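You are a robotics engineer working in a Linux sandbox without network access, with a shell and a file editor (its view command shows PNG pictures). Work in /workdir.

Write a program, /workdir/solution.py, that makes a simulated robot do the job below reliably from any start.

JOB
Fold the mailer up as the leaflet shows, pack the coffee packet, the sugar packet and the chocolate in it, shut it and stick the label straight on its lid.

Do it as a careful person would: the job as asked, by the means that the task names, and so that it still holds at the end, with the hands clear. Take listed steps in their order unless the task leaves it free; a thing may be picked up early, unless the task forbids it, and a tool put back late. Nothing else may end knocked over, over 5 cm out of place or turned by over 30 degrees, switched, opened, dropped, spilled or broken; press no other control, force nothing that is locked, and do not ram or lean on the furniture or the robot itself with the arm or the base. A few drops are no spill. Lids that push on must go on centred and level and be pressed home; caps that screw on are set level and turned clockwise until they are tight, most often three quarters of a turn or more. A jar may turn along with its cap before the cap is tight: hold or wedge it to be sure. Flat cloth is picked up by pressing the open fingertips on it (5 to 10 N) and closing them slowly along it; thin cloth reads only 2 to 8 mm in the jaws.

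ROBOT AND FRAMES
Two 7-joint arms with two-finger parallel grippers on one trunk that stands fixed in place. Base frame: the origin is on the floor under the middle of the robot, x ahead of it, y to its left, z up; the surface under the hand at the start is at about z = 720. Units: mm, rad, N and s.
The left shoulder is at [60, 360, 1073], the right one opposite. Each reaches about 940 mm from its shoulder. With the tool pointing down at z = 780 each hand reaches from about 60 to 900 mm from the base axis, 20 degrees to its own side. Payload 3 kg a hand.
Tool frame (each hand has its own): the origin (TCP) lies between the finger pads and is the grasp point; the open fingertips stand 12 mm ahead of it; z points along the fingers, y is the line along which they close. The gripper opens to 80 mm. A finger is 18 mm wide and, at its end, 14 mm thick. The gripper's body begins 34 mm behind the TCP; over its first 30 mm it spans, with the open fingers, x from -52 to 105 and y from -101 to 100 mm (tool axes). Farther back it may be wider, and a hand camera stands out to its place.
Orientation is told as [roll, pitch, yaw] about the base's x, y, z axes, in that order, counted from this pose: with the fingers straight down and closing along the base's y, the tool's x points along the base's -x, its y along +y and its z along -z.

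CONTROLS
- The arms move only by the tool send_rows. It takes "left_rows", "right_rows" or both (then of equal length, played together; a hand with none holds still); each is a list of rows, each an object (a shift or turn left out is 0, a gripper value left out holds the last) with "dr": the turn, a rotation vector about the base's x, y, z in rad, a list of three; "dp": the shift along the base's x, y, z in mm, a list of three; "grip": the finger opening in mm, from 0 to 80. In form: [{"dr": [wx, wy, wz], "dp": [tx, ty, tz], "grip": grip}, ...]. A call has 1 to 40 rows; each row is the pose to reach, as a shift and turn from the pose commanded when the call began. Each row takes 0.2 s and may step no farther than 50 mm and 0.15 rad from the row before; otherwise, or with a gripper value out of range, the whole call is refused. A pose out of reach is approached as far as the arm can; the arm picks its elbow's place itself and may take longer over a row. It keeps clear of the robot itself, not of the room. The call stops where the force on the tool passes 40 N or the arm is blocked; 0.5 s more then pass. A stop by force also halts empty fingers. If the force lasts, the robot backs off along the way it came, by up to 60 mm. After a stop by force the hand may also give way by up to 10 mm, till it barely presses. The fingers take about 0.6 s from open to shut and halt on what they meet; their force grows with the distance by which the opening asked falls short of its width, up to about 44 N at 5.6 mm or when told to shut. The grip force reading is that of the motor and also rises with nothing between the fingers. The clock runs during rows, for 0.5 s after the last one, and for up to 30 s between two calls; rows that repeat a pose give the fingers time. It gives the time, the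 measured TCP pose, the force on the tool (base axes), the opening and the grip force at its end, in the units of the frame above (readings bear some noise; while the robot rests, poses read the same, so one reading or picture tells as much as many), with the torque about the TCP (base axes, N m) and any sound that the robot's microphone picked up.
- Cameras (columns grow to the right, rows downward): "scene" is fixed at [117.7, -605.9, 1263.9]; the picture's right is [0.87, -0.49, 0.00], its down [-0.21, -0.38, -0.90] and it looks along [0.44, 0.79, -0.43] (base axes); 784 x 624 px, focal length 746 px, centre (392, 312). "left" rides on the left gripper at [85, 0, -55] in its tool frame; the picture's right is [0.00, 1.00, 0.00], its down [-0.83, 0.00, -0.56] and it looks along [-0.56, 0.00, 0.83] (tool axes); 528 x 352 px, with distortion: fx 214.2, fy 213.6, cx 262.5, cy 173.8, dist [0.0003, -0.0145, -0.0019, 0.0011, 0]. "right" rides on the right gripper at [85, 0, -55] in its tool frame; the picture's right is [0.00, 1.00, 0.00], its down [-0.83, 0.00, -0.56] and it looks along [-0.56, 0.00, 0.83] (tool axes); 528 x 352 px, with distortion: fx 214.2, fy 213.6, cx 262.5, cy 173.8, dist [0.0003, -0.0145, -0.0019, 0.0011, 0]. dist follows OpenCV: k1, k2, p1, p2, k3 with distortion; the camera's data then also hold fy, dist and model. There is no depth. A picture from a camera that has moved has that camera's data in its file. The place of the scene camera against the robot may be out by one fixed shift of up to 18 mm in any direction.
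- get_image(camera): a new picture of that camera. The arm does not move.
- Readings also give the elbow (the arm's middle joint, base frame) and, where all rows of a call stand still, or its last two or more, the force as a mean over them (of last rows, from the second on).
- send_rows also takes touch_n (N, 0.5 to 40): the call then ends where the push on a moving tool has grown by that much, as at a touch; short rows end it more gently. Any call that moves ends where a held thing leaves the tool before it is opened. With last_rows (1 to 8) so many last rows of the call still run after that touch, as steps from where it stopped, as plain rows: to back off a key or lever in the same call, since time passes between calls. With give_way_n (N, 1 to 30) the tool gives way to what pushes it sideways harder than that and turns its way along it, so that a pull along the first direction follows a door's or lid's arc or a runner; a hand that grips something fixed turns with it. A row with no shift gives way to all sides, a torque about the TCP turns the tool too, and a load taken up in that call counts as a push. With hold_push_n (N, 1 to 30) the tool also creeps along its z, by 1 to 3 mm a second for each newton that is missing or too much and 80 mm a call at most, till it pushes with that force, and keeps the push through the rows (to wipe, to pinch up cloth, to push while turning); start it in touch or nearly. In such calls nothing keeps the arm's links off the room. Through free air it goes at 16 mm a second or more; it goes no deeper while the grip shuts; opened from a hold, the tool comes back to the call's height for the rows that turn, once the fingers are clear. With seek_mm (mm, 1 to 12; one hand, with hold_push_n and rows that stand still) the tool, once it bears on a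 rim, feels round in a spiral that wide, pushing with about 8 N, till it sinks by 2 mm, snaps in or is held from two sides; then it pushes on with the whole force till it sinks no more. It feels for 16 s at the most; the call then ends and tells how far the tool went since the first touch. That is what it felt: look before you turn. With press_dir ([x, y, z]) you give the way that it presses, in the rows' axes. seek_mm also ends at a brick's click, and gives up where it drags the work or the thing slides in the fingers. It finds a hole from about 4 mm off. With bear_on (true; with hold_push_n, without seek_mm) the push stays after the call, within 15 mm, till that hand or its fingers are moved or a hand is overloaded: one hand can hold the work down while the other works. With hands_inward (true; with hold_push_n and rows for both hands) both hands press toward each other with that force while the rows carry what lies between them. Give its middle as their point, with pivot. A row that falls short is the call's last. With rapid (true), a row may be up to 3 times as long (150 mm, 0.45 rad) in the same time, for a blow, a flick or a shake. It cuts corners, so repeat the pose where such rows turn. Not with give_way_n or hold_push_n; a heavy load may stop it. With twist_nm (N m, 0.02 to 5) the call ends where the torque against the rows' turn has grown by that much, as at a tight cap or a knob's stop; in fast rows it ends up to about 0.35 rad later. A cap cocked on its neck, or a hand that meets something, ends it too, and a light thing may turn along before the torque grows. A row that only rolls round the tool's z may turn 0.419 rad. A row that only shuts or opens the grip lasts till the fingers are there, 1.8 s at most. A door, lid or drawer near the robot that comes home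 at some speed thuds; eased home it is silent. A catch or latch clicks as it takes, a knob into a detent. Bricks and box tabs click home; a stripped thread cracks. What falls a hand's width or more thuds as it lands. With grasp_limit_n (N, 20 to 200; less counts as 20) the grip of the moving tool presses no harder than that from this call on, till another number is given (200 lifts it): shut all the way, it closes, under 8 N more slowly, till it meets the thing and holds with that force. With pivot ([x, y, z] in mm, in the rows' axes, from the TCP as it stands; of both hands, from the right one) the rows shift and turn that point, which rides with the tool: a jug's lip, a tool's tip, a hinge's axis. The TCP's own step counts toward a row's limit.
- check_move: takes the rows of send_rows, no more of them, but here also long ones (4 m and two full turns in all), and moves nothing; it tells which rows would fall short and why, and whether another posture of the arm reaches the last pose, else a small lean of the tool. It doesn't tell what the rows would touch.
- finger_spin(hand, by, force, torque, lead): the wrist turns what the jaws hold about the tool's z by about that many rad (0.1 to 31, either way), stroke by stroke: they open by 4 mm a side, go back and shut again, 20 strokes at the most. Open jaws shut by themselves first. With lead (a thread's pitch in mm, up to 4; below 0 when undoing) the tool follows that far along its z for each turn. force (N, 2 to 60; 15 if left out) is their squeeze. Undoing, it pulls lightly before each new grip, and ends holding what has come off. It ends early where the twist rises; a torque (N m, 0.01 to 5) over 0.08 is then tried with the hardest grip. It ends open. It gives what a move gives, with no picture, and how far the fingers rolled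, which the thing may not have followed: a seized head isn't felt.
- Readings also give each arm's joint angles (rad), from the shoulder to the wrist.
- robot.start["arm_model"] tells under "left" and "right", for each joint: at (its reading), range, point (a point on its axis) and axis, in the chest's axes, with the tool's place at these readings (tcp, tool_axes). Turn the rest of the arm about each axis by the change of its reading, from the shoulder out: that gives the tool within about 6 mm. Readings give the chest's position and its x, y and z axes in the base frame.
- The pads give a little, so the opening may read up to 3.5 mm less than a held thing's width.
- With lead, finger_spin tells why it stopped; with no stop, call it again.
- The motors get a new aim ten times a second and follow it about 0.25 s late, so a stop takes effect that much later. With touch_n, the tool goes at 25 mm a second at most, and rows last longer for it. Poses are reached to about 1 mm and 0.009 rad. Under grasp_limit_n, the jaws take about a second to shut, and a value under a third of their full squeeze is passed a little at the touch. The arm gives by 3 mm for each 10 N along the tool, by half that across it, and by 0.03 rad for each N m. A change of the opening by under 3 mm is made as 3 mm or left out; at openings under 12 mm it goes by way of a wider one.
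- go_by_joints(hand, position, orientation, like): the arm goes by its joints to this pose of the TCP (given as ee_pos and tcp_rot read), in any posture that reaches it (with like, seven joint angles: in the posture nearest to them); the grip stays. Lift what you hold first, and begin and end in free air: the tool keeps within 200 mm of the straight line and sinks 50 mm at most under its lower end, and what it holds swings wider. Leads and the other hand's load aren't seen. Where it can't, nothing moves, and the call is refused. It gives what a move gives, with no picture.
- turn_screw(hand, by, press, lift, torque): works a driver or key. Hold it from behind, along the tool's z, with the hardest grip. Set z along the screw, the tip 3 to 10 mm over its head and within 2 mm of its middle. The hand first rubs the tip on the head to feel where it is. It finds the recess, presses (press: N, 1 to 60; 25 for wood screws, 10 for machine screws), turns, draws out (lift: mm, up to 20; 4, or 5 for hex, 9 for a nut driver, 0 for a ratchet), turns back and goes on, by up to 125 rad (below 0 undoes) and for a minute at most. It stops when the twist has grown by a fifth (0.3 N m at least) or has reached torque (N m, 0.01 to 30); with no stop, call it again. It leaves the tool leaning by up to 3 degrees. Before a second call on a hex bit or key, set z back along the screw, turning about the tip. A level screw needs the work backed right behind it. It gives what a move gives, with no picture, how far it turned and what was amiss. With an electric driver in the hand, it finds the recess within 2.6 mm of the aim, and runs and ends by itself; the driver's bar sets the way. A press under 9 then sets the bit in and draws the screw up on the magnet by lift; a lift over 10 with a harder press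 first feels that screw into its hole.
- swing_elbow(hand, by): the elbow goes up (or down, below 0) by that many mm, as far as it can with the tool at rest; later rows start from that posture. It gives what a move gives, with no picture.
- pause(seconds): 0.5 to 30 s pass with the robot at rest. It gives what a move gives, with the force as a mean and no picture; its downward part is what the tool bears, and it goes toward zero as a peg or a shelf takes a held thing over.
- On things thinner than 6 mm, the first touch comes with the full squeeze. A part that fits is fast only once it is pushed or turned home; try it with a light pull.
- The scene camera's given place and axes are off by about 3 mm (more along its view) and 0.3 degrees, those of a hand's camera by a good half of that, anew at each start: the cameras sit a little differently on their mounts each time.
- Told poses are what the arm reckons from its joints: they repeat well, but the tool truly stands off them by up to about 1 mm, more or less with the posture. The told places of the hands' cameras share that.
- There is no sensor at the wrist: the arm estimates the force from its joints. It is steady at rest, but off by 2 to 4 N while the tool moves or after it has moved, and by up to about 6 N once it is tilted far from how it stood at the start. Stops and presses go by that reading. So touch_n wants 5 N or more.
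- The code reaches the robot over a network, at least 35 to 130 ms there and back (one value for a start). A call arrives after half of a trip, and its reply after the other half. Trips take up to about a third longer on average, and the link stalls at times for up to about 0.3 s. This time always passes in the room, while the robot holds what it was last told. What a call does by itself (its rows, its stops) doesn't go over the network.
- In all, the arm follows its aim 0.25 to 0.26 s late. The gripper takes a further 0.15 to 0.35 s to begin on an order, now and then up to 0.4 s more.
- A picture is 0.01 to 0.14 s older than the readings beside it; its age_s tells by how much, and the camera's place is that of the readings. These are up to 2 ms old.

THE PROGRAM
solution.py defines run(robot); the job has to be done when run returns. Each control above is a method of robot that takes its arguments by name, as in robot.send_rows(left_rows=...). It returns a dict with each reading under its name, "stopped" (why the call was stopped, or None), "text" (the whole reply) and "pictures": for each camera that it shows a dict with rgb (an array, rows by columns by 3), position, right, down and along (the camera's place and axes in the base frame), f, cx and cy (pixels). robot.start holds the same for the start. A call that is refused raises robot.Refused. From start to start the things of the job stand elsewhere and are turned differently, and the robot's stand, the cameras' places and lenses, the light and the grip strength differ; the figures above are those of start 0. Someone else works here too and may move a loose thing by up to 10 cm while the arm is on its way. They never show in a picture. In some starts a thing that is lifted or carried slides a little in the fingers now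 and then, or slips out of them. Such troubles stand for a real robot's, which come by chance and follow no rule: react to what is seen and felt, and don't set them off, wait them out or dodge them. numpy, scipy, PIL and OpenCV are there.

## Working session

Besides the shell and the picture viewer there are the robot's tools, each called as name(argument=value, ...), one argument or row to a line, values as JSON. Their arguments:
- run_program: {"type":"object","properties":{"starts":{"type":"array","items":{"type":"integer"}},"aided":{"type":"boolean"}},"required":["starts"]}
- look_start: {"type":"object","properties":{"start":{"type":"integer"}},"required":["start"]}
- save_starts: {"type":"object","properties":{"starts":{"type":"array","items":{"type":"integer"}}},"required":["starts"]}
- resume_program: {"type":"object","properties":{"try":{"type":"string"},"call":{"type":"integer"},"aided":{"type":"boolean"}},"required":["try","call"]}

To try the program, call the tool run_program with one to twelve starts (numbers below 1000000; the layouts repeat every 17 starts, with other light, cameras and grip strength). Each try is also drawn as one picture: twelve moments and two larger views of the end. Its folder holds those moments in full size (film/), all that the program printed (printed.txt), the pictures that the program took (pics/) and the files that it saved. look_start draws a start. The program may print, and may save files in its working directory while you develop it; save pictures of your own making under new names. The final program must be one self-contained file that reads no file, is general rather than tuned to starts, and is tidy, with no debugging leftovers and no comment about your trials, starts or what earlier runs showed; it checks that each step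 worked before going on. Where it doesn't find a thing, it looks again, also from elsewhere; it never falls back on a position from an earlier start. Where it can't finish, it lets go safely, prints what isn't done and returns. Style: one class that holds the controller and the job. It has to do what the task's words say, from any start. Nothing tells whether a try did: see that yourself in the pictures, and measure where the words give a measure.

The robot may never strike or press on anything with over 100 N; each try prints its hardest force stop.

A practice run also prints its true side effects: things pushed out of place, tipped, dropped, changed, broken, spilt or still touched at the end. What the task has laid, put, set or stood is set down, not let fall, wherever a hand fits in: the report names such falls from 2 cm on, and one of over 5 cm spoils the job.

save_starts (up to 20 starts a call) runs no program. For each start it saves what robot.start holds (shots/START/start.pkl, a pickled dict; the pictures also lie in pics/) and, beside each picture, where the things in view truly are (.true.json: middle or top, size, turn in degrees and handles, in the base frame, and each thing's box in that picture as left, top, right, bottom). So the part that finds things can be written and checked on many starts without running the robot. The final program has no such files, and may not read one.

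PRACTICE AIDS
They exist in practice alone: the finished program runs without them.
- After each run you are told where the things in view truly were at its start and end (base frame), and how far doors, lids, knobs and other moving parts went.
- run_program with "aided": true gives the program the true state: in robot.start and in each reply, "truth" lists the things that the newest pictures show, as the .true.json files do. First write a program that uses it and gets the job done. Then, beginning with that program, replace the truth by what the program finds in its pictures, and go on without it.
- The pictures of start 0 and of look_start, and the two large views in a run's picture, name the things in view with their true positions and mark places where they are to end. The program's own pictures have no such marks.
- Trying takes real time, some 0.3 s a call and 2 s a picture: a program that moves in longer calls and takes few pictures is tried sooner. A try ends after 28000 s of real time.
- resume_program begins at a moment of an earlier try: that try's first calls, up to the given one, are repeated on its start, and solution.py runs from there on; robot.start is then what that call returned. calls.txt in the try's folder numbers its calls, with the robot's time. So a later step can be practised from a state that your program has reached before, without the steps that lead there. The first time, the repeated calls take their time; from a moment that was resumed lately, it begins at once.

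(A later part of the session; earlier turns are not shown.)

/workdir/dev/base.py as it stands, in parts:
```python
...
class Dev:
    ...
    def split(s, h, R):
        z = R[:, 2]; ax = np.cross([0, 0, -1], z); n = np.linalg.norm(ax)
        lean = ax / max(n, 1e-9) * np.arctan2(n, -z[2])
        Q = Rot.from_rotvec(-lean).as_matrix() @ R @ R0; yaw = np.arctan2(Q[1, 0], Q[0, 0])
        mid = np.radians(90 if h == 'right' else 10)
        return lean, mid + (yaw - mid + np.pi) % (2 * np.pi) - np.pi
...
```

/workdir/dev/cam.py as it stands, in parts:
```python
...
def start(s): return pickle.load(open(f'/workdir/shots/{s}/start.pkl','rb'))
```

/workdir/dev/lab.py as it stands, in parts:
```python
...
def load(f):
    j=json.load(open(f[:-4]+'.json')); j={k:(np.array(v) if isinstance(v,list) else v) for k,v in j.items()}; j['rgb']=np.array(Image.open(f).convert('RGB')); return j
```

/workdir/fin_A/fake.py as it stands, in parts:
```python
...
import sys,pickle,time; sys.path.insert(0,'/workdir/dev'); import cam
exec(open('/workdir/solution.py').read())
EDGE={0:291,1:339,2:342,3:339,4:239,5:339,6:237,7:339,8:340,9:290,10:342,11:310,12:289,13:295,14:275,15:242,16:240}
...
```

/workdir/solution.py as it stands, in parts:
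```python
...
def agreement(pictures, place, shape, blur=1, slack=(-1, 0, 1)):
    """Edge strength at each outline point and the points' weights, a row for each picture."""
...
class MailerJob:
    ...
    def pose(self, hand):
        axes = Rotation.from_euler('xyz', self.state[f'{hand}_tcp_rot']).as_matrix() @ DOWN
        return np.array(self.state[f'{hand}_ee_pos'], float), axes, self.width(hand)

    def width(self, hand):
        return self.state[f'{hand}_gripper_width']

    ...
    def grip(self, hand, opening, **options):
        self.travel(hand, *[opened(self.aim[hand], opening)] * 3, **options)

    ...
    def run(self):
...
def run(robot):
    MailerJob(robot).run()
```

View /workdir/runs/120_start211/film.png

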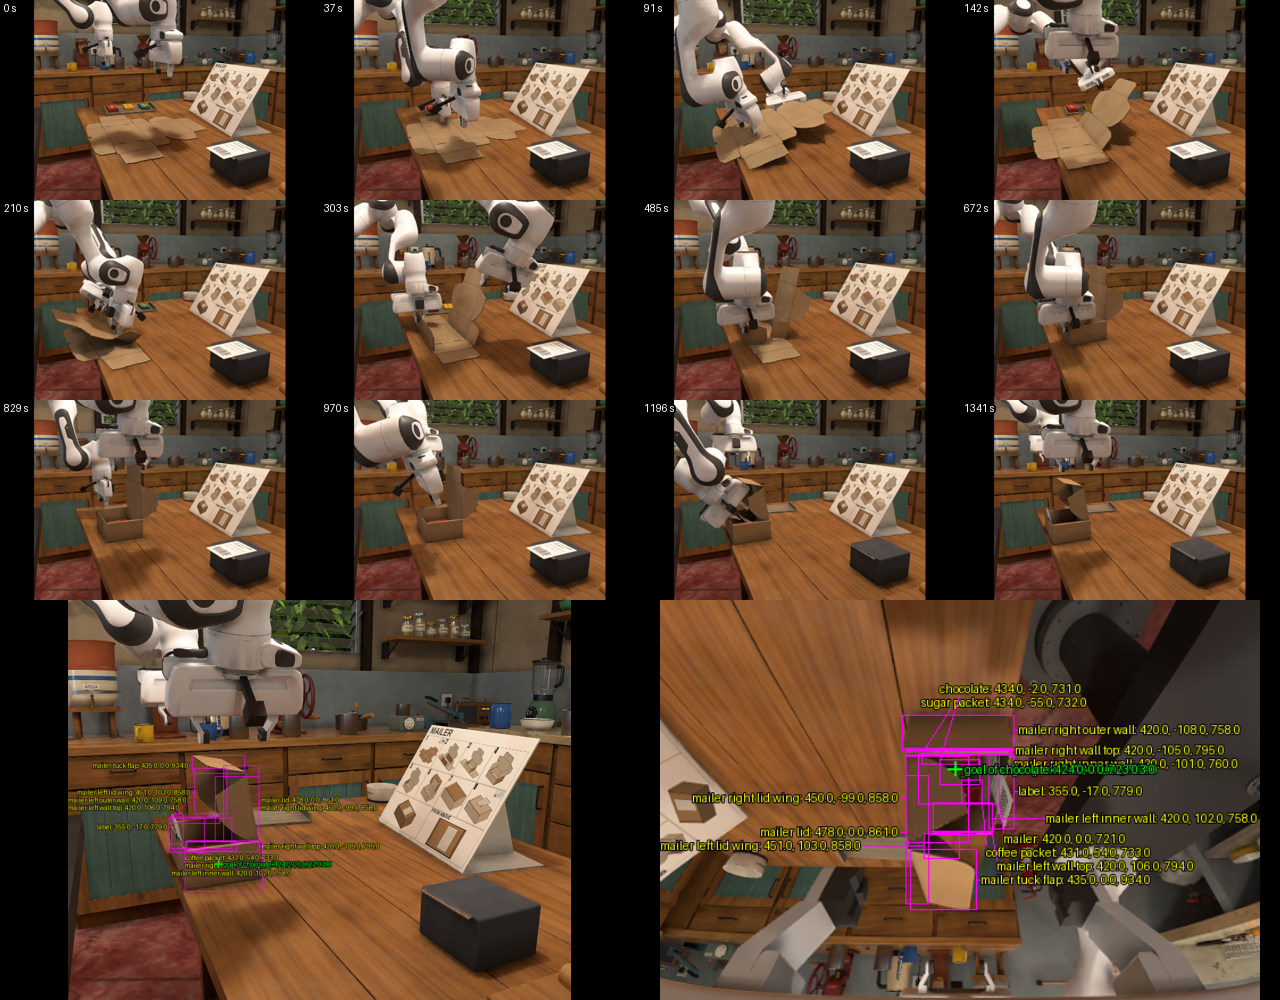

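```bash
cd /workdir/runs; for s in 209 211 213; do echo "== $s"; ls 120_start$s/pics/*.png | wc -l; ls 120_start$s/pics/*.png | xargs -n1 basename | tail -48 | sed 's/.png//' | tr '\n' ' '; echo; done; sed -n '455,600p' 120_start211/calls.txt | awk '{printf "%s:%s:%s ", $1,$2,substr($4,1,5)}'; echo; cat 120_start211/pics/751_left.json; ls /workdir/dev; cat /workdir/dev/cam.py
```

```text
== 209
74
193_left 194_right 198_left 199_right 214_right 220_right 240_right 266_right 282_left 297_left 322_left 339_right 353_right 359_right 380_right 396_left 409_left 429_left 440_left 441_right 443_left 447_left 453_right 460_left 463_left 465_left 471_right 477_left 480_left 484_left 490_right 496_left 501_left 502_right 519_left 538_right 556_left 566_left 567_right 570_right 575_right 583_left 613_left 614_right 615_left 616_right 631_left 632_right 
== 211
108
525_right 531_left 536_left 537_right 554_left 573_right 591_left 606_left 607_right 610_right 615_right 625_left 651_left 652_right 655_right 657_right 659_right 661_right 663_right 670_right 672_right 674_right 676_right 678_right 684_right 686_right 688_right 691_right 693_right 701_left 702_right 705_right 707_right 709_right 711_right 713_right 720_right 722_right 724_right 726_right 728_right 734_right 736_right 738_right 740_right 742_right 751_left 752_right 
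== 213
104
490_right 496_left 501_left 502_right 519_left 538_right 556_left 572_left 573_right 576_right 581_right 588_left 617_left 618_right 621_right 623_right 625_right 627_right 629_right 636_right 639_right 641_right 643_right 645_right 651_right 653_right 655_right 657_right 659_right 667_left 668_right 671_right 673_right 675_right 677_right 679_right 687_right 689_right 691_right 693_right 695_right 701_right 703_right 705_right 707_right 709_right 717_left 718_right 
455:916.6:send_ 456:920.2:send_ 457:921.6:go_by 458:923.6:send_ 459:924.5:send_ 460:927.3:send_ 461:927.4:get_i 462:929.5:send_ 463:931.0:send_ 464:931.1:get_i 465:934.1:send_ 466:935.5:go_by 467:935.5:get_i 468:937.0:send_ 469:939.4:send_ 470:941.1:send_ 471:942.4:send_ 472:945.4:send_ 473:945.5:get_i 474:948.4:send_ 475:951.0:send_ 476:952.6:send_ 477:953.7:send_ 478:955.1:send_ 479:955.1:get_i 480:957.2:send_ 481:960.0:send_ 482:961.9:go_by 483:963.5:go_by 484:963.7:get_i 485:963.8:get_i 486:967.9:send_ 487:969.5:go_by 488:971.3:go_by 489:972.7:send_ 490:974.1:send_ 491:976.9:send_ 492:978.2:send_ 493:980.1:go_by 494:981.3:send_ 495:982.9:send_ 496:989.2:send_ 497:997.9:send_ 498:1000.5:send_ 499:1005.5:send_ 500:1007.5:go_by 501:1007.6:get_i 502:1011.6:send_ 503:1013.2:go_by 504:1014.9:go_by 505:1016.3:send_ 506:1017.8:send_ 507:1020.4:send_ 508:1022.0:send_ 509:1026.0:send_ 510:1027.3:send_ 511:1029.2:go_by 512:1030.4:send_ 513:1032.0:send_ 514:1038.2:send_ 515:1046.8:send_ 516:1049.4:send_ 517:1054.4:send_ 518:1056.4:go_by 519:1056.5:get_i 520:1058.8:send_ 521:1061.0:send_ 522:1063.8:go_by 523:1065.9:go_by 524:1067.7:go_by 525:1068.5:send_ 526:1069.9:send_ 527:1072.1:send_ 528:1076.4:send_ 529:1085.0:send_ 530:1087.2:send_ 531:1088.8:send_ 532:1089.8:send_ 533:1091.6:send_ 534:1095.6:send_ 535:1097.6:go_by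 536:1097.7:get_i 537:1101.8:send_ 538:1103.2:send_ 539:1108.6:send_ 540:1109.5:send_ 541:1110.9:send_ 542:1112.3:send_ 543:1114.1:send_ 544:1115.6:go_by 545:1117.3:send_ 546:1118.2:go_by 547:1122.6:go_by 548:1123.9:go_by 549:1125.1:go_by 550:1126.2:go_by 551:1126.3:get_i 552:1126.4:get_i 553:1130.1:send_ 554:1132.9:send_ 555:1133.0:get_i 556:1136.0:send_ 557:1138.1:go_by 558:1139.8:go_by 559:1140.0:get_i 560:1142.2:send_ 561:1143.8:go_by 562:1145.3:go_by 563:1147.0:go_by 564:1148.7:send_ 565:1151.5:send_ 566:1153.1:send_ 567:1158.3:send_ 568:1159.5:send_ 569:1159.7:get_i 570:1163.1:send_ 571:1164.6:go_by 572:1166.3:go_by 573:1167.6:send_ 574:1169.3:send_ 575:1174.7:send_ 576:1177.5:send_ 577:1179.2:go_by 578:1181.5:go_by 579:1183.3:go_by 580:1184.9:send_ 581:1186.2:send_ 582:1187.8:send_ 583:1189.3:send_ 584:1191.9:send_ 585:1194.7:send_ 586:1196.3:send_ 587:1197.7:send_ 588:1200.7:send_ 589:1202.4:send_ 590:1203.9:go_by 591:1205.7:go_by 592:1207.3:go_by 593:1209.2:go_by 594:1209.3:get_i 595:1209.4:get_i 596:1212.3:send_ 597:1215.1:send_ 598:1215.2:get_i 599:1216.5:send_ 600:1216.5:get_i 
{"position": [419.4, 312.9, 1035.9], "right": [1.0, 0.0008, 0.0009], "down": [-0.0002, -0.6161, 0.7876], "along": [0.0012, -0.7876, -0.6161], "f": 214.2, "cx": 262.5, "cy": 173.8, "fy": 213.6, "dist": [0.0003, -0.0145, -0.0019, 0.0011, 0], "model": "radial", "age_s": 0.112}base.py
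cam.py
clicks.py
clr.py
d_job_old.txt
data.py
e024.py
e1.py
ed.py
ev.py
ev2.py
ev3.py
ev_things.py
gather.py
geo.py
k5.py
kin.py
lab.py
lib.py
log1.pkl
mk.sh
model.py
mont.py
moves.py
opt.py
opt1.py
opt2.py
s1.py
s2.py
s3.py
s4.py
s5.py
s6.py
s7.py
t1.py
t2.py
t3.py
tail.sh
things.pkl
v1.py
v2.py
v3.py
x1.py
x2.py
x3.py
x4.py
x5.py
import numpy as np, cv2, json, pickle
from PIL import Image
def load(path):
    p=json.load(open(path.replace('.png','.json')))
    p={k:(np.array(v,float) if isinstance(v,list) else v) for k,v in p.items()}
    p['rgb']=np.array(Image.open(path).convert('RGB'))
    return p
def proj(p,P):
    P=np.atleast_2d(P)-p['position']
    x=P@p['right'];y=P@p['down'];z=P@p['along']
    x=x/z;y=y/z
    if 'dist' in p:
        k1,k2,p1,p2,k3=p['dist'];r2=x*x+y*y
        g=1+k1*r2+k2*r2*r2+k3*r2**3
        x,y=x*g+2*p1*x*y+p2*(r2+2*x*x),y*g+p1*(r2+2*y*y)+2*p2*x*y
    return np.c_[p['f']*x+p['cx'],p.get('fy',p['f'])*y+p['cy']]
def ray(p,uv):
    uv=np.atleast_2d(np.array(uv,float))
    K=np.array([[p['f'],0,p['cx']],[0,p.get('fy',p['f']),p['cy']],[0,0,1]])
    n=cv2.undistortPoints(uv.reshape(-1,1,2),K,np.array(p.get('dist',np.zeros(5)),float)).reshape(-1,2)
    return n[:,:1]*p['right']+n[:,1:]*p['down']+p['along']
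def onz(p,uv,z):
    d=ray(p,uv);t=(z-p['position'][2])/d[:,2]
    return p['position']+d*t[:,None]
def ortho(p,c,ex,ey,ur,vr,res):
    u=np.arange(ur[0],ur[1],res);v=np.arange(vr[1],vr[0],-res)
    U,V=np.meshgrid(u,v)
    P=np.array(c)+U.reshape(-1,1)*np.array(ex)+V.reshape(-1,1)*np.array(ey)
    q=proj(p,P).astype(np.float32).reshape(len(v),len(u),2)
    bad=((P-p['position'])@p['along']<0.5*np.linalg.norm(P-p['position'],axis=1)).reshape(len(v),len(u))
    q[bad]=-1
    return cv2.remap(p['rgb'],q[...,0],q[...,1],cv2.INTER_CUBIC)
def truth(s):
    T={}
    for c in ('scene','left','right'):
        for t in json.load(open(f'/workdir/shots/{s}/pics/000_{c}.true.json'))['things']: T[t['name']]=t
    return T
def start(s): return pickle.load(open(f'/workdir/shots/{s}/start.pkl','rb'))
```

View /workdir/runs/120_start212/film.png

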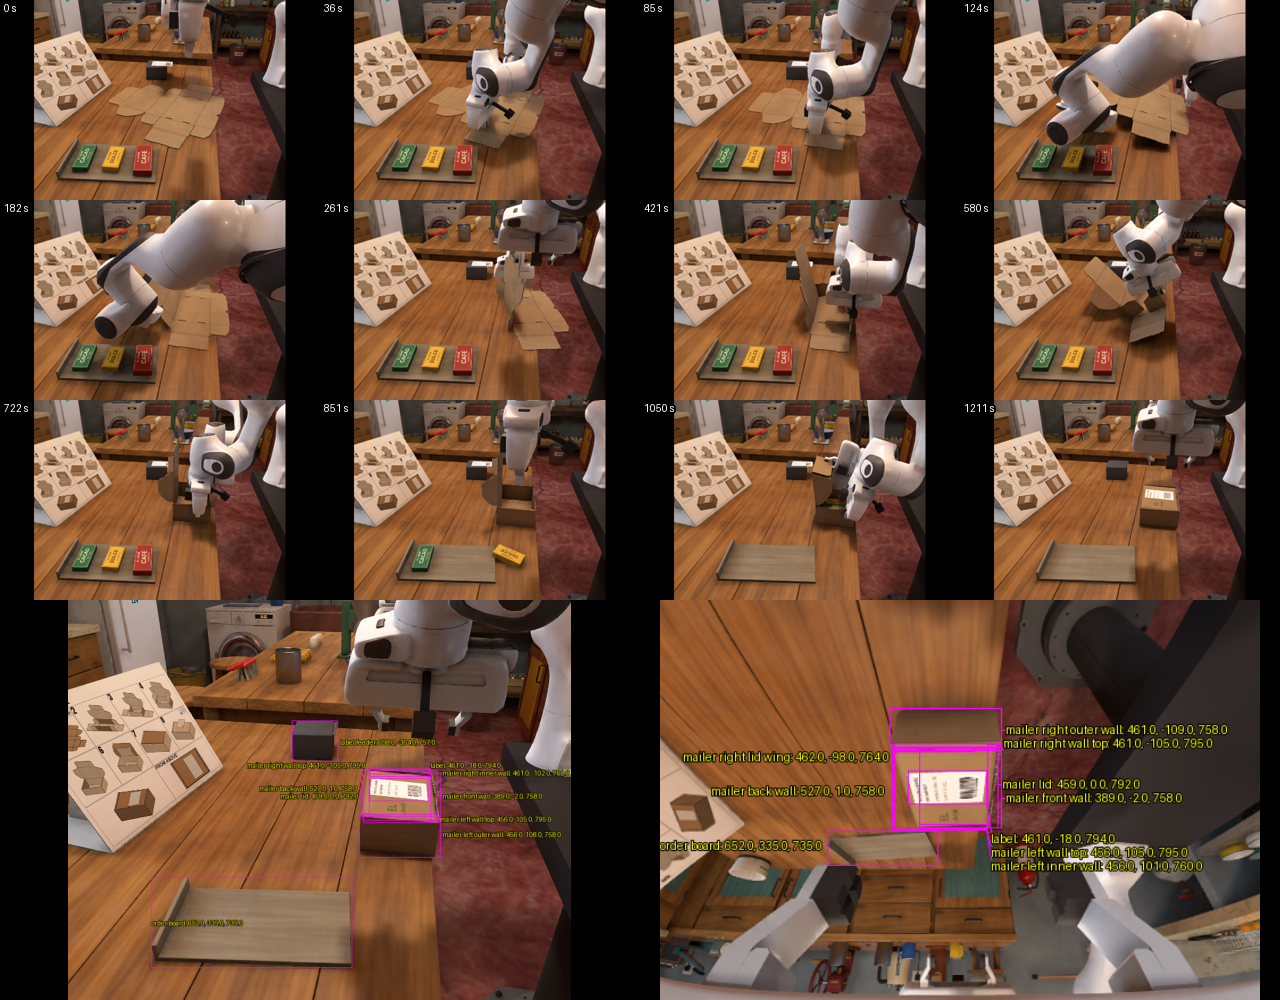

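```bash
cd /workdir/runs; cat /workdir/dev/mont.py; ls 120_start212/pics/*.png | xargs -n1 basename | tail -42 | sed 's/.png//' | tr '\n' ' '; echo; sed -n '385,500p' 120_start212/calls.txt | awk '{printf "%s:%s:%s ", $1,$2,substr($4,1,5)}'
```

```text
import sys
from PIL import Image
def mont(files,out,cols,scale=1.0):
    ims=[Image.open(f).convert('RGB') for f in files]
    w,h=int(max(i.width for i in ims)*scale),int(max(i.height for i in ims)*scale)
    rows=(len(ims)+cols-1)//cols
    M=Image.new('RGB',(w*cols,h*rows))
    for k,i in enumerate(ims):
        M.paste(i.resize((int(i.width*scale),int(i.height*scale)),Image.LANCZOS),((k%cols)*w,(k//cols)*h))
    M.save(out)
if __name__=='__main__':
    mont(sys.argv[4:],sys.argv[1],int(sys.argv[2]),float(sys.argv[3]))
325_right 331_right 351_right 366_left 380_left 400_left 410_left 411_right 413_left 418_left 424_right 430_left 433_left 435_left 453_left 456_left 458_left 476_left 479_left 486_left 492_right 499_left 502_left 505_left 511_right 517_left 522_left 523_right 540_left 559_right 577_left 588_left 589_right 592_right 596_right 603_left 630_left 631_right 632_left 633_right 648_left 649_right 
385:794.4:send_ 386:797.0:send_ 387:799.0:send_ 388:804.1:send_ 389:805.1:send_ 390:806.1:send_ 391:807.1:send_ 392:808.0:send_ 393:810.8:send_ 394:812.0:send_ 395:813.6:send_ 396:815.0:send_ 397:817.4:send_ 398:819.0:send_ 399:819.9:send_ 400:822.7:send_ 401:822.8:get_i 402:824.9:send_ 403:826.5:send_ 404:826.6:get_i 405:829.2:send_ 406:829.4:get_i 407:832.0:send_ 408:834.6:send_ 409:836.8:send_ 410:838.0:send_ 411:840.0:send_ 412:841.6:send_ 413:843.0:send_ 414:845.2:send_ 415:846.2:go_by 416:850.9:go_by 417:852.2:go_by 418:853.8:go_by 419:855.1:go_by 420:857.8:send_ 421:858.6:send_ 422:861.4:send_ 423:861.5:get_i 424:863.6:send_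 425:865.0:send_ 426:865.1:get_i 427:867.3:send_ 428:868.3:go_by 429:872.5:go_by 430:873.8:go_by 431:875.3:go_by 432:876.6:go_by 433:876.7:get_i 434:878.9:send_ 435:881.3:send_ 436:883.5:send_ 437:884.8:send_ 438:886.2:send_ 439:886.4:get_i 440:889.5:send_ 441:892.1:send_ 442:893.7:send_ 443:894.9:send_ 444:895.9:send_ 445:896.0:get_i 446:898.2:send_ 447:899.6:send_ 448:899.6:get_i 449:902.9:send_ 450:904.1:go_by 451:904.2:get_i 452:905.7:send_ 453:908.3:send_ 454:910.5:send_ 455:911.8:send_ 456:914.6:send_ 457:914.8:get_i 458:917.6:send_ 459:920.4:send_ 460:921.8:send_ 461:922.8:send_ 462:924.1:send_ 463:924.2:get_i 464:927.0:send_ 465:930.7:send_ 466:932.6:go_by 467:934.3:go_by 468:934.5:get_i 469:934.6:get_i 470:939.1:send_ 471:940.8:go_by 472:942.5:go_by 473:943.9:send_ 474:945.4:send_ 475:949.4:send_ 476:951.6:send_ 477:953.5:go_by 478:954.8:send_ 479:956.4:send_ 480:962.1:send_ 481:970.7:send_ 482:973.3:send_ 483:978.5:send_ 484:980.5:go_by 485:980.6:get_i 486:985.0:send_ 487:986.7:go_by 488:988.4:go_by 489:989.8:send_ 490:991.2:send_ 491:994.8:send_ 492:996.4:send_ 493:1000.4:send_ 494:1002.1:send_ 495:1004.0:go_by 496:1005.2:send_ 497:1006.8:send_ 498:1012.4:send_ 499:1021.0:send_ 500:1023.6:send_ 
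```

```bash
cd /workdir/runs/120_start212/pics; python /workdir/dev/mont.py /tmp/m212.png 3 0.85 433_left.png 435_left.png 453_left.png 456_left.png 458_left.png 476_left.png 479_left.png 486_left.png 499_left.png; for k in 433 435 456 458 479 486; do python -c "
import json;d=json.load(open('${k}_left.json'));print($k,d['position'],d['along'])"; done; cd ../../120_start211/pics; python /workdir/dev/mont.py /tmp/m211.png 3 0.85 536_left.png 537_right.png 554_left.png 573_right.png 591_left.png 606_left.png 607_right.png 625_left.png 651_left.png
```

```text
433 [414.8, 369.3, 1074.2] [0.5618, 0.0064, -0.8273]
435 [690.8, 435.9, 873.7] [0.0459, -0.558, -0.8286]
456 [414.7, 368.0, 1074.1] [0.5646, 0.005, -0.8254]
458 [510.5, 368.7, 865.7] [0.2779, -0.4821, -0.8309]
479 [415.4, 369.8, 1075.0] [0.5646, -0.0, -0.8254]
486 [393.8, 321.6, 866.0] [0.5216, -0.1934, -0.8309]
```

View /tmp/m212.png

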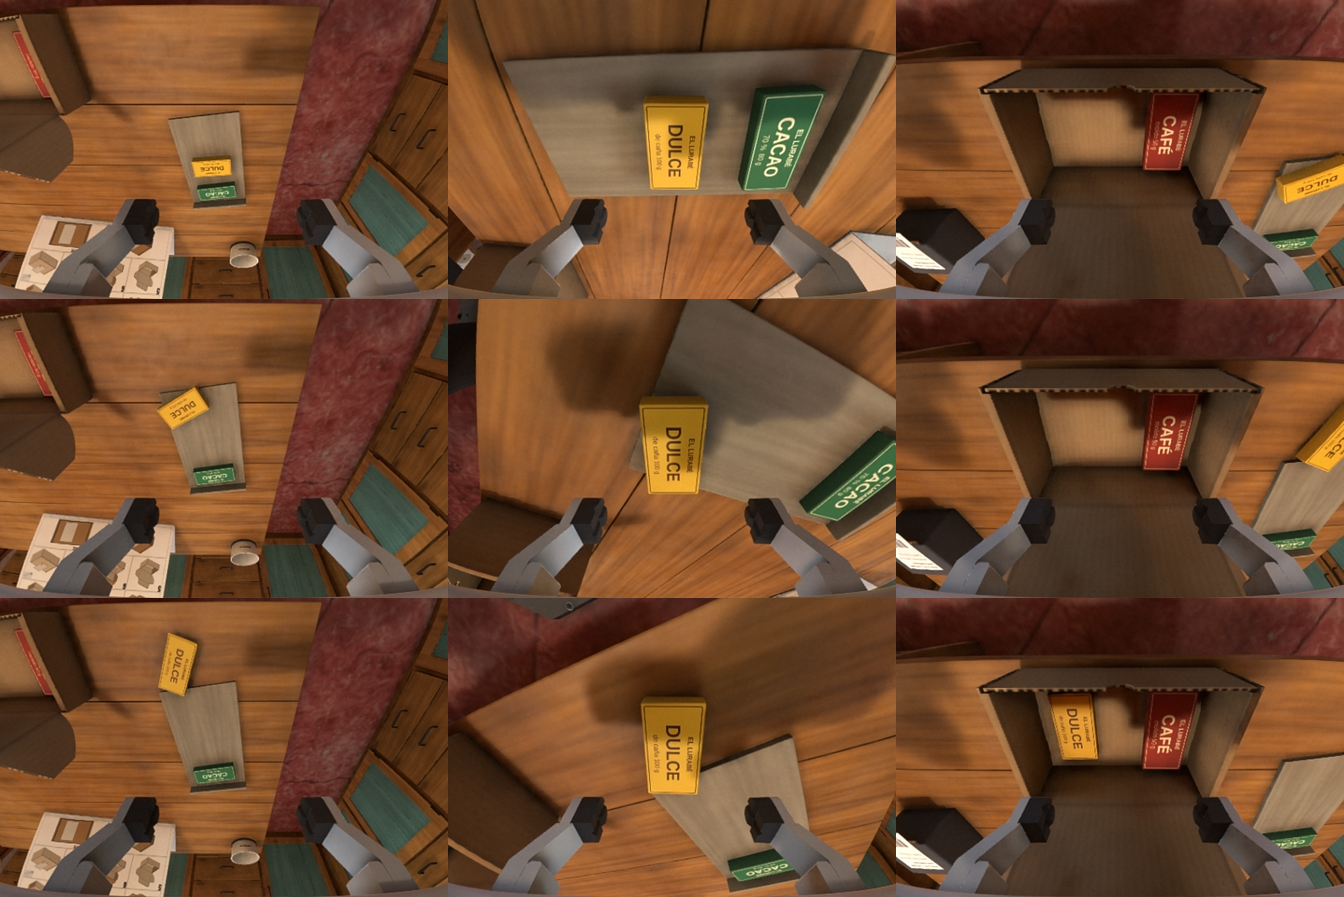

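View /tmp/m211.png

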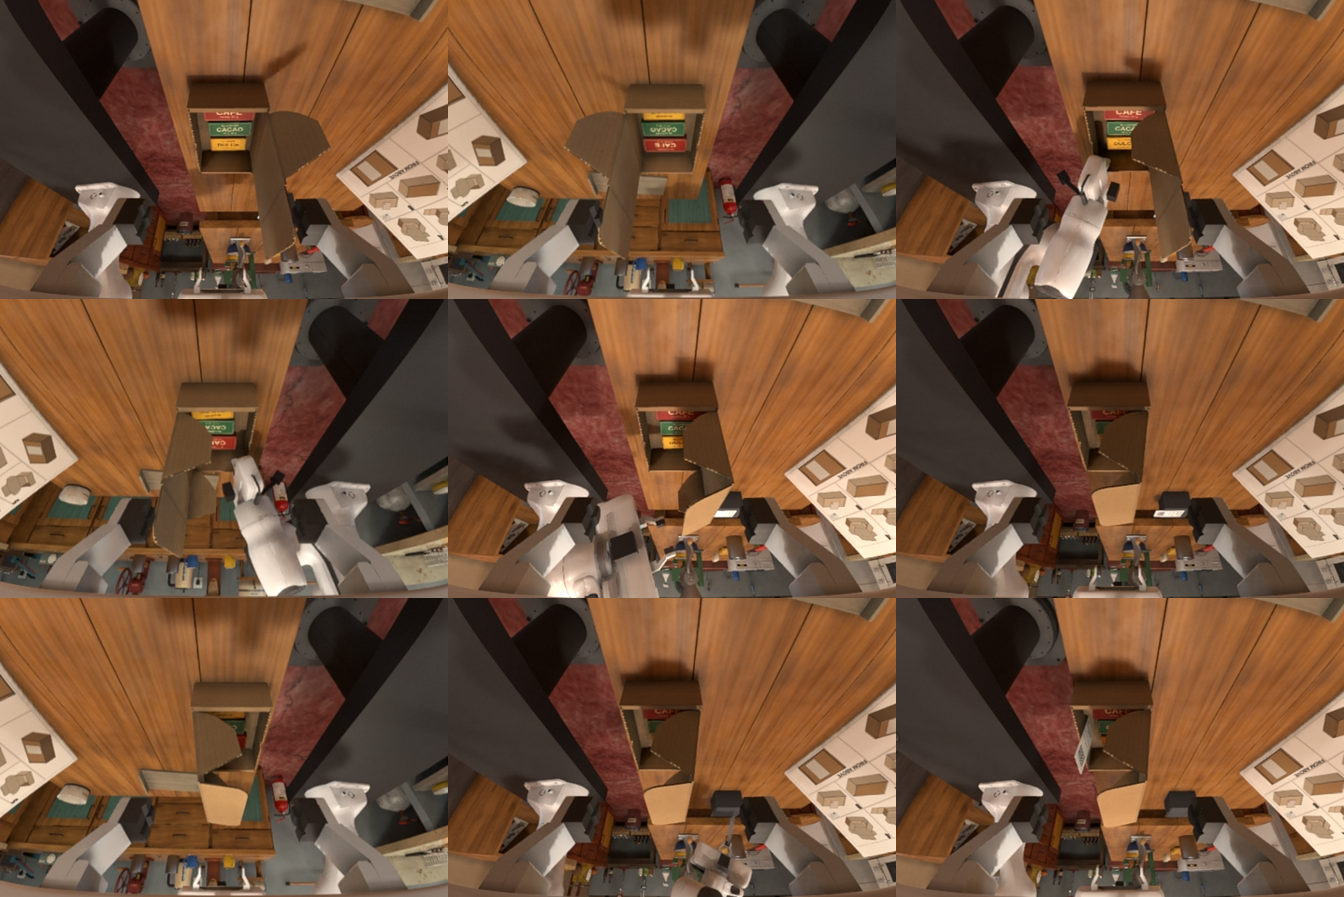

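```bash
cat > /workdir/dev/replay.py <<'EOF'
# replay.py RUNDIR [first picture number to print] : feeds a final build's recorded pictures to its own code, without a robot
import sys,glob,os,pickle,traceback; sys.path.insert(0,'/workdir/dev'); import cam
d='/workdir/runs/'+sys.argv[1]; FIRST=int(sys.argv[2]) if len(sys.argv)>2 else 0
exec(open(os.environ.get('SRC',d+'/solution.py')).read())
np.set_printoptions(suppress=True,linewidth=220,precision=1)
files=sorted(f for f in glob.glob(d+'/pics/*.png') if not os.path.basename(f).startswith('000'))
class Fake:
    class Refused(Exception): pass
    def __init__(s): s.start=cam.start(0); s.st=dict(s.start); s.k=0; s.last=[]
    def send_rows(s,left_rows=None,right_rows=None,**kw):
        st=dict(s.st); st['stopped']=None; st['text']='click click'
        for h,rows in (('left',left_rows),('right',right_rows)):
            if rows:
                for row in rows:
                    if 'grip' in row: st[h+'_gripper_width']=row['grip']
                st[h+'_ee_pos']=st[h+'_ee_pos']+np.array(row['dp']); st[h+'_tcp_rot']=(Rotation.from_rotvec(row['dr'])*Rotation.from_euler('xyz',st[h+'_tcp_rot'])).as_euler('xyz')
        s.st=st; return st
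    def get_image(s,camera):
        if s.k>=len(files): raise KeyError('no more pictures')
        f=files[s.k]
        if camera not in os.path.basename(f): print('   (other camera next: step broke off)'); raise RuntimeError('other camera')
        s.k+=1; s.last.append(int(os.path.basename(f)[:3])); return {'pictures':{camera:cam.load(f)}}
LOG=[]
def short(n): return ''.join(w[0] for w in n.split()).upper() if ' ' in n else n
class Re(MailerJob):
    def tidy_arm(s,h): pass
    def bear(s,h,f): s.loaded.add(h)
    def seize(s,h,*a,**k): s.grip(h,3)
    def width(s,h): return max(3,super().width(h))
    def holds_label(s): s.hl=getattr(s,'hl',0)+1; return s.hl%3!=1
    def match(s,guesses,hands):
        s.robot.last=[]; prior=s.place.copy(),dict(s.shape); name=next(f.name for f in traceback.extract_stack()[-2::-1] if f.name!='look')
        pics=super().match(guesses,hands); guess={k:v for g in guesses for k,v in g.items()}
        st,w=agreement(pics,s.place,s.shape) if pics else (np.zeros(1),np.zeros(1)); q=np.sum((st>0.35)*w)/(w.sum()+20)
        LOG.append(dict(name=name,pics=list(s.robot.last),hands=list(hands),prior=prior,got=(s.place.copy(),dict(s.shape)),guesses=guesses,holder=s.holder,mounting=s.mounting,obstacles=s.obstacles,edge=s.edge))
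        if s.robot.last[0]>=FIRST: print(name[:16].ljust(16),s.robot.last,s.place,'q%.2f'%q,' '.join('%s=%.0f'%(short(k),s.shape[k]) for k in guess),flush=True)
        return pics
    def find(s,name):
        s.robot.last=[]; r=super().find(name)
        if s.robot.last[0]>=FIRST: print('  find',name,s.robot.last,*r)
        return r
    def is_packed(s,name):
        r=super().is_packed(name)
        if s.robot.last[-1]>=FIRST: print('  packed',name,r)
        return r
try: Re(Fake()).run()
except KeyError as e: print(e)
pickle.dump(LOG,open('/tmp/replay_%s.pkl'%sys.argv[1],'wb'))
EOF
cd /workdir/dev; export OMP_NUM_THREADS=1 OPENBLAS_NUM_THREADS=1; (python replay.py 120_start211 250 > /tmp/r211.txt 2>&1 & python replay.py 120_start213 250 > /tmp/r213.txt 2>&1; wait); grep -v "find\|packed" /tmp/r211.txt | head -30; echo; grep -v "find\|packed" /tmp/r213.txt | head -30
```

```text
wing_is_back     [255] [469.  -31.1 -89.7] q0.78 back=86 lid=-0 LW=-55 LBE=-10
ears_are_folded  [278] [469.4 -30.  -89.3] q0.85 back=77 lid=-1 LBE=90 LFE=84
prepare          [294] [469.1 -31.2 -88.8] q0.66 back=77 lid=0 RW=-51 RBE=88 RFE=87
flap_is_up       [308] [470.  -31.1 -88. ] q0.68 ROW=47 RWT=14 RIW=7 back=75 lid=-1 RBE=88 RFE=87
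back_wall_is_squ [314] [469.1 -30.7 -88. ] q0.71 back=88 lid=1 ROW=47 RBE=87
side_wall_is_loc [344] [469.9 -29.8 -88.1] q0.59 back=87 lid=1 ROW=90 RWT=75 RIW=105 RBE=90 RFE=90
prepare          [359] [469.8 -27.9 -87.1] q0.74 back=90 lid=-1 LW=-59 LBE=91 LFE=84
flap_is_up       [372] [471.5 -29.2 -87.1] q0.74 LOW=49 LWT=1 LIW=1 back=91 lid=-2 LBE=90 LFE=84
side_wall_is_loc [391] [469.3 -23.7 -87.1] q0.72 back=91 lid=-1 LOW=94 LWT=82 LIW=112 LBE=90 LFE=90
leave_open_box   [401, 402] [468.3  -1.3 -90.1] q0.73 back=89 lid=1 LW=-54 RW=-51
put_in_box       [416] [467.8  -0.6 -90. ] q0.70 back=89 lid=1
put_in_box       [435] [468.2  -0.9 -89.9] q0.70 back=89 lid=1
put_in_box       [490] [467.8  -0.9 -89.9] q0.69 back=89 lid=1
   (other camera next: step broke off)
put_in_box       [525] [468.2  -0.8 -90. ] q0.76 back=88 lid=2
shut             [536, 537] [468.9  -1.2 -90.1] q0.82 back=89 lid=1 LW=-52 RW=-50
wing_is_in       [554] [468.1   0.6 -89.8] q0.84 LW=81 back=90 lid=-0
wing_is_in       [573] [467.4   1.1 -89.6] q0.80 RW=88 back=90 lid=-0
tuck_is_bent     [591] [467.1   0.5 -89.7] q0.88 tuck=64 back=90 lid=-0
lid_is_shut      [606, 607] [441.1  -0.3 -89.8] q0.87 lid=90
lay_label        [625] [441.4   1.6 -89.2] q0.84 
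label_on_lid     [651, 652] [420.5   0.7 -89.6] q0.75 
   (other camera next: step broke off)
   (other camera next: step broke off)
Stopped: other camera. Not done: stick the label on.

prepare          [262] [469.5  32.  -90.8] q0.78 back=73 lid=2 LW=7 LBE=-7 LFE=1
wing_is_back     [282] [470.7  32.6 -90.3] q0.72 back=86 lid=1 LW=-54 LBE=-9
ears_are_folded  [307] [470.3  32.8 -90.4] q0.81 back=77 lid=-2 LBE=88 LFE=84
prepare          [323] [472.   33.5 -90.3] q0.64 back=77 lid=-1 RW=-52 RBE=90 RFE=87
flap_is_up       [337] [474.1  35.7 -89.9] q0.66 ROW=49 RWT=3 RIW=2 back=72 lid=-0 RBE=88 RFE=84
back_wall_is_squ [342] [473.8  35.5 -89.7] q0.73 back=88 lid=-0 ROW=49 RBE=85
side_wall_is_loc [362] [473.4  36.4 -89.7] q0.72 back=87 lid=1 ROW=89 RWT=75 RIW=105 RBE=90 RFE=90
prepare          [378] [474.6  39.8 -89.2] q0.77 back=90 lid=-2 LW=-57 LBE=90 LFE=85
flap_is_up       [391] [477.2  39.2 -89.2] q0.72 LOW=49 LWT=2 LIW=1 back=91 lid=-2 LBE=89 LFE=84
side_wall_is_loc [411] [475.4  39.9 -88.7] q0.68 back=90 lid=0 LOW=90 LWT=75 LIW=105 LBE=90 LFE=90
leave_open_box   [422, 423] [470.4  -1.  -90. ] q0.80 back=89 lid=0 LW=-51 RW=-51
put_in_box       [435] [470.3  -0.6 -90. ] q0.73 back=89 lid=1
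   (other camera next: step broke off)
put_in_box       [471] [470.1  -0.4 -89.9] q0.71 back=89 lid=1
put_in_box       [490] [470.2  -0.2 -90.1] q0.80 back=89 lid=1
shut             [501, 502] [470.3  -1.  -90. ] q0.85 back=89 lid=1 LW=-50 RW=-51
wing_is_in       [519] [470.8  -0.2 -90.2] q0.86 LW=79 back=90 lid=-1
wing_is_in       [538] [470.3   0.3 -89.9] q0.85 RW=87 back=89 lid=0
tuck_is_bent     [556] [469.8  -0.7 -90. ] q0.92 tuck=65 back=90 lid=-1
lid_is_shut      [572, 573] [442.3  -0.5 -89.5] q0.89 lid=89
lay_label        [588] [442.6  -0.5 -89. ] q0.91 
label_on_lid     [617, 618] [412.8  -3.6 -89.3] q0.74 
   (other camera next: step broke off)
   (other camera next: step broke off)
Stopped: other camera. Not done: stick the label on.
```

```bash
cd /workdir/runs; for f in $(ls -d 104_* 110_* 111_*); do g=$(find $f -name dev.txt); echo "$f: $(grep -E '^ wing_is_in|^ tuck_is' $g | sed -E 's/.*e(\[[^]]*\]) q[0-9.]+/\1/; s/ +/ /g' | tr '\n' ' ') $(grep -E 'SHORT.*(fold_wing|swing_lid)|LEANT.*(fold_wing|swing_lid)' $g | cut -c1-110 | tr '\n' ' ')"; done; cat /workdir/dev/moves.py
```

```text
104_start17: [0.2 0.9 0. ] LW=87(84) [-0.8 -0.5 0.4] RW=90(85) [ 0. 0.7 -0. ] tuck=65 lid=-0  
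104_start18: [ 0.2 -1.6 0.3] LW=86 [ 0.1 -0.6 -0.2] RW=90 [-0. -2. 0.] tuck=64 lid=-0  
104_start19: [-0.2 -1. 0.1] LW=87 [ 0. 1.2 -0.3] RW=88 [ 0.2 -1.5 -0.3] tuck=64 lid=-1  
104_start21:  
104_start23: [-0.2 -0.7 -0.1] LW=85 [-1.9 0.1 0.2] RW=87 [-0.5 -0.8 -0.2] tuck=64 lid=1  
104_start25: [ 1.6 -0.9 0.3] LW=87 [ 0.6 -0.4 -0.2] RW=89(85) [ 0.4 -1.6 -0. ] tuck=65 lid=-1  
104_start26:  
104_start28: [ 0.3 -0.3 0.2] LW=87(84) [-1.5 0.8 -0.4] RW=85 [ 1. -0.6 -0.1] tuck=64 lid=-0  
104_start29: [-0.8 0.3 0.2] LW=85(82) [-0.9 0.6 -0. ] RW=86 [-1.3 1.1 -0.1] tuck=65 lid=0  
104_start30: [ 0.7 -0.8 0.4] LW=89 [-0.7 0.7 -0.1] RW=87 [ 0.2 -1.1 -0.3] tuck=65 lid=-1  
104_start32: [-0.4 0.8 0.1] LW=87 [-0.6 -0.1 -0.3] RW=88(85) [-0.4 -0.9 -0.2] tuck=66 lid=-1  
104_start33: [ 1. -0.6 -0. ] LW=88 [0.3 1.5 0.1] RW=90(86) [-0.3 -0. -0.5] tuck=64 lid=-1  
110_start35: [ 1.4 -1.3 0.4] LW=88(86) [ 0.2 2.2 -0.1] RW=87 [ 0.9 -0.6 0.1] tuck=64 lid=-1  
110_start37: [-0.3 -1.2 0.3] LW=87 [-0.5 1.2 -0.4] RW=85 [-0.1 -1.1 0.1] tuck=64 lid=1  
110_start38:  
110_start39: [0.6 0.2 0.5] LW=87(85) [-0.9 2.5 0. ] RW=88 [0. 0.4 0.2] tuck=64 lid=0  
110_start41: [ 1.3 -0.7 0.7] LW=83 [-0.7 0.3 0.1] RW=85 [ 0.8 -0.5 0.3] tuck=65 lid=-0  
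110_start43: [-1.4 -0.6 0.3] LW=86 [-1.6 1.3 0.1] RW=88 [-1.1 -0.8 -0. ] tuck=64 lid=1  
110_start44: [ 0.8 -0.8 0.5] LW=87 [-1. 0.3 -0.2] RW=86 [ 0.4 -0.6 -0.2] tuck=65 lid=-0  
110_start45: [ 0.7 -0.4 0.4] LW=87 [-0.9 0.7 -0.1] RW=86 [-0.1 -0.4 0.1] tuck=65 lid=-1  
110_start46: [ 0.2 -0.1 0.3] LW=87(85) [-0.9 0.1 0. ] RW=86 [ 0. 0.5 -0.1] tuck=64 lid=0  
110_start47: [0.6 1.5 0.1] LW=85 [-0.8 2. 0.3] RW=85 [-1.3 0.5 0. ] tuck=45(60) lid=0 [0.2 1.4 0.2] tuck=66 lid=0  
110_start48: [-0.3 0.3 0.2] LW=85(83) [ 0. 1.7 -0.1] RW=85 [0.2 0.8 0.1] tuck=64 lid=1  
110_start50: [ 0.3 -0.6 0.2] LW=85 [-1.5 0.2 0.2] RW=86 [-0.2 -0.8 -0.2] tuck=65 lid=-0  
111_start51: [-0.9 -0. 0.1] LW=87 [-1.2 1. -0.2] RW=91(86) [-0.7 -0.5 -0. ] tuck=65 lid=-1  
111_start52: [-0.1 -1.1 0.4] LW=88 [-1.1 0.9 -0. ] RW=87 [-0.8 -1. -0.1] tuck=64 lid=0  
111_start53: [-1.2 -1. 0.2] LW=87 [-1. -0.6 -0.2] RW=85 [-2.1 -1.2 -0. ] tuck=64 lid=0  
111_start55: [ 0.2 -1. 0.3] LW=88 [-1.2 -0.5 0. ] RW=89 [-0.1 -1.2 -0. ] tuck=65 lid=0  
111_start56: [-0.1 -0.6 0.8] LW=88 [-0.7 1.6 -0. ] RW=88 [-0.2 -0.7 0.4] tuck=65 lid=-1  
111_start57: [ 0.1 -0.1 0.1] LW=86 [-0.9 1.1 0.1] RW=89 [-0.5 -0.8 -0. ] tuck=65 lid=-0  
111_start59: [ 0. -0.4 0.4] LW=88 [-1.8 1.4 -0.2] RW=85 [ 0.3 -0.3 0.2] tuck=65 lid=-1  
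111_start60: [-1. -1.3 0. ] LW=88 [-1.3 0.1 -0.3] RW=88 [-1.2 -1.3 0.1] tuck=65 lid=-1  
111_start62: [-0.2 -0.8 0.2] LW=88 [-1.3 0.9 0.1] RW=86 [-0.1 -0.9 0.2] tuck=65 lid=-0  
111_start64: [-0. 0.1 0.2] LW=87 [-1.1 1. -0.2] RW=86 [-0. 0.3 0.1] tuck=65 lid=0  
111_start66: [0.3 1.3 0.1] LW=88 [ 0.6 -0.2 0.1] RW=90(87) [ 0.4 0.2 -0.1] tuck=65 lid=-1  
111_start67: [ 1.6 -1.6 0.1] LW=83 [-1.7 0.4 -0. ] RW=86 [ 0.7 -0.8 -0.1] tuck=65 lid=-0  
import pickle,numpy as np,sys,glob
np.set_printoptions(suppress=True,precision=2,linewidth=220)
L=pickle.load(open(glob.glob('/workdir/runs/%03d_*%s/log.pkl'%(int(sys.argv[1].split(':')[0]),(sys.argv[1].split(':')+[''])[1]))[0],'rb'))
a,b=int(sys.argv[2]),int(sys.argv[3]); mode=sys.argv[4] if len(sys.argv)>4 else 'q'
for e in L:
    if e['kind']=='move' and a<=e['call']<=b:
        o=''
        for h in e['hands']:
            if mode=='q': o+=' %s %s q%s'%(h[0],np.array(e[h+'_ee_pos']).round().astype(int),np.array(e[h+'_joint angles']).round(1))
            else: o+=' %s %s F%s w%.0f'%(h[0],np.array(e[h+'_ee_pos']).round().astype(int),np.array(e[h+'_contact_force']).round().astype(int),e[h+'_gripper_width'])
        print(e['call'],e['where'][:12]+e['where'][e['where'].index(':'):],o,(e['stopped'] or '')[:20])
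```

```bash
cd /workdir/dev; export OMP_NUM_THREADS=1 OPENBLAS_NUM_THREADS=1; printf '%s\n' 204 205 206 207 208 209 210 212 214 215 | xargs -P2 -I{} sh -c 'python replay.py 120_start{} 0 > /tmp/r{}.txt 2>&1'; for s in 204 205 206 207 208 209 210 212 214 215; do echo "$s: $(grep -E '^(wing_is_in|tuck_is|lid_is_shut)' /tmp/r$s.txt | sed -E 's/ +/ /g; s/back=[0-9]+//' | cut -d' ' -f2- | tr '\n' '|')"; done
```

```text
204: [511] [470.8 -1.3 -90.2] q0.80 LW=87  lid=-1|[530] [469.9 0.2 -89.9] q0.80 RW=90  lid=-1|[548] [469.5 -1.6 -90.1] q0.90 tuck=64  lid=1|[558, 559] [457.9 -0.1 -90. ] q0.82 lid=87|[623, 624] [458. 0.4 -89.9] q0.79 lid=87|
205: [487] [468.6 -3.4 -89.6] q0.86 LW=88  lid=-1|[506] [468.6 -2.1 -89.7] q0.82 RW=85  lid=1|[523] [468.1 -4.7 -89.7] q0.93 tuck=64  lid=-1|[535, 536] [457.7 -3.3 -89.3] q0.83 lid=86|[596, 597] [457.8 -3.5 -89.1] q0.83 lid=88|
206: [506] [470.9 -2.6 -90.2] q0.88 LW=86  lid=-0|[525] [470.3 -0.6 -90.3] q0.83 RW=87  lid=-0|[543] [469.7 -3.1 -90.2] q0.93 tuck=64  lid=0|[554, 555] [455.7 -0.9 -90.3] q0.80 lid=86|[619, 620] [456.1 -1.4 -90.2] q0.80 lid=86|
207: [495] [470.9 -0.7 -90.4] q0.85 LW=86  lid=-2|[514] [471.3 0.6 -90. ] q0.87 RW=88  lid=-1|[532] [472.4 -2.1 -89.9] q0.89 tuck=65  lid=-1|[545, 546] [460.6 -0.7 -89.4] q0.84 lid=87|[606, 607] [461.6 -0.4 -89.4] q0.86 lid=93|
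208: [517] [470.3 -0.5 -89.7] q0.84 LW=87  lid=0|[536] [469.2 -0.4 -89.5] q0.85 RW=87  lid=0|[554] [470.1 -2.1 -89.8] q0.91 tuck=64  lid=0|[565, 566] [457. -2.9 -90.8] q0.87 lid=92|[624, 625] [456.5 -2.6 -91.2] q0.85 lid=92|
209: [519] [469. -0.2 -89.3] q0.85 LW=81  lid=-8|[538] [466. -0.2 -89.2] q0.77 RW=88  lid=-2|[556] [466.1 -1.5 -88.9] q0.90 tuck=65  lid=1|[566, 567] [450.7 0.5 -89.3] q0.81 lid=91|[631, 632] [449.9 0.5 -89.3] q0.82 lid=93|
210: [494] [469.7 -0. -90. ] q0.82 LW=88  lid=-1|[513] [467.9 1.1 -89.7] q0.79 RW=90  lid=-0|[530] [469. -0.8 -89.7] q0.87 tuck=65  lid=1|[541, 542] [456.5 -0.2 -90. ] q0.77 lid=87|[603, 604] [458.1 -0.6 -89.8] q0.78 lid=93|
212: [540] [472.1 -2.3 -89.6] q0.84 LW=90  lid=-1|[559] [471. -0.6 -89.8] q0.82 RW=88  lid=-2|[577] [472.4 -2.9 -89.4] q0.90 tuck=64  lid=-1|[588, 589] [457.3 0. -89.5] q0.78 lid=92|[648, 649] [457.7 -0.4 -89.2] q0.79 lid=93|
214: [472] [470.5 -2.9 -90.3] q0.83 LW=87  lid=-1|[491] [469.9 -2.2 -90.4] q0.85 RW=85  lid=0|[508] [470. -4.6 -90.4] q0.90 tuck=64  lid=1|[519, 520] [458.2 -3.1 -90. ] q0.82 lid=86|[584, 585] [457. -3.6 -90. ] q0.80 lid=87|
215: [497] [471. 0.4 -89.6] q0.81 LW=85  lid=-1|[516] [470.5 0.6 -89.6] q0.86 RW=83  lid=1|[534] [471.2 -1. -89.7] q0.88 tuck=64  lid=-0|[546, 547] [455.4 -0.3 -90.3] q0.87 lid=88|[610, 611] [456.2 -1. -90. ] q0.87 lid=94|
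```

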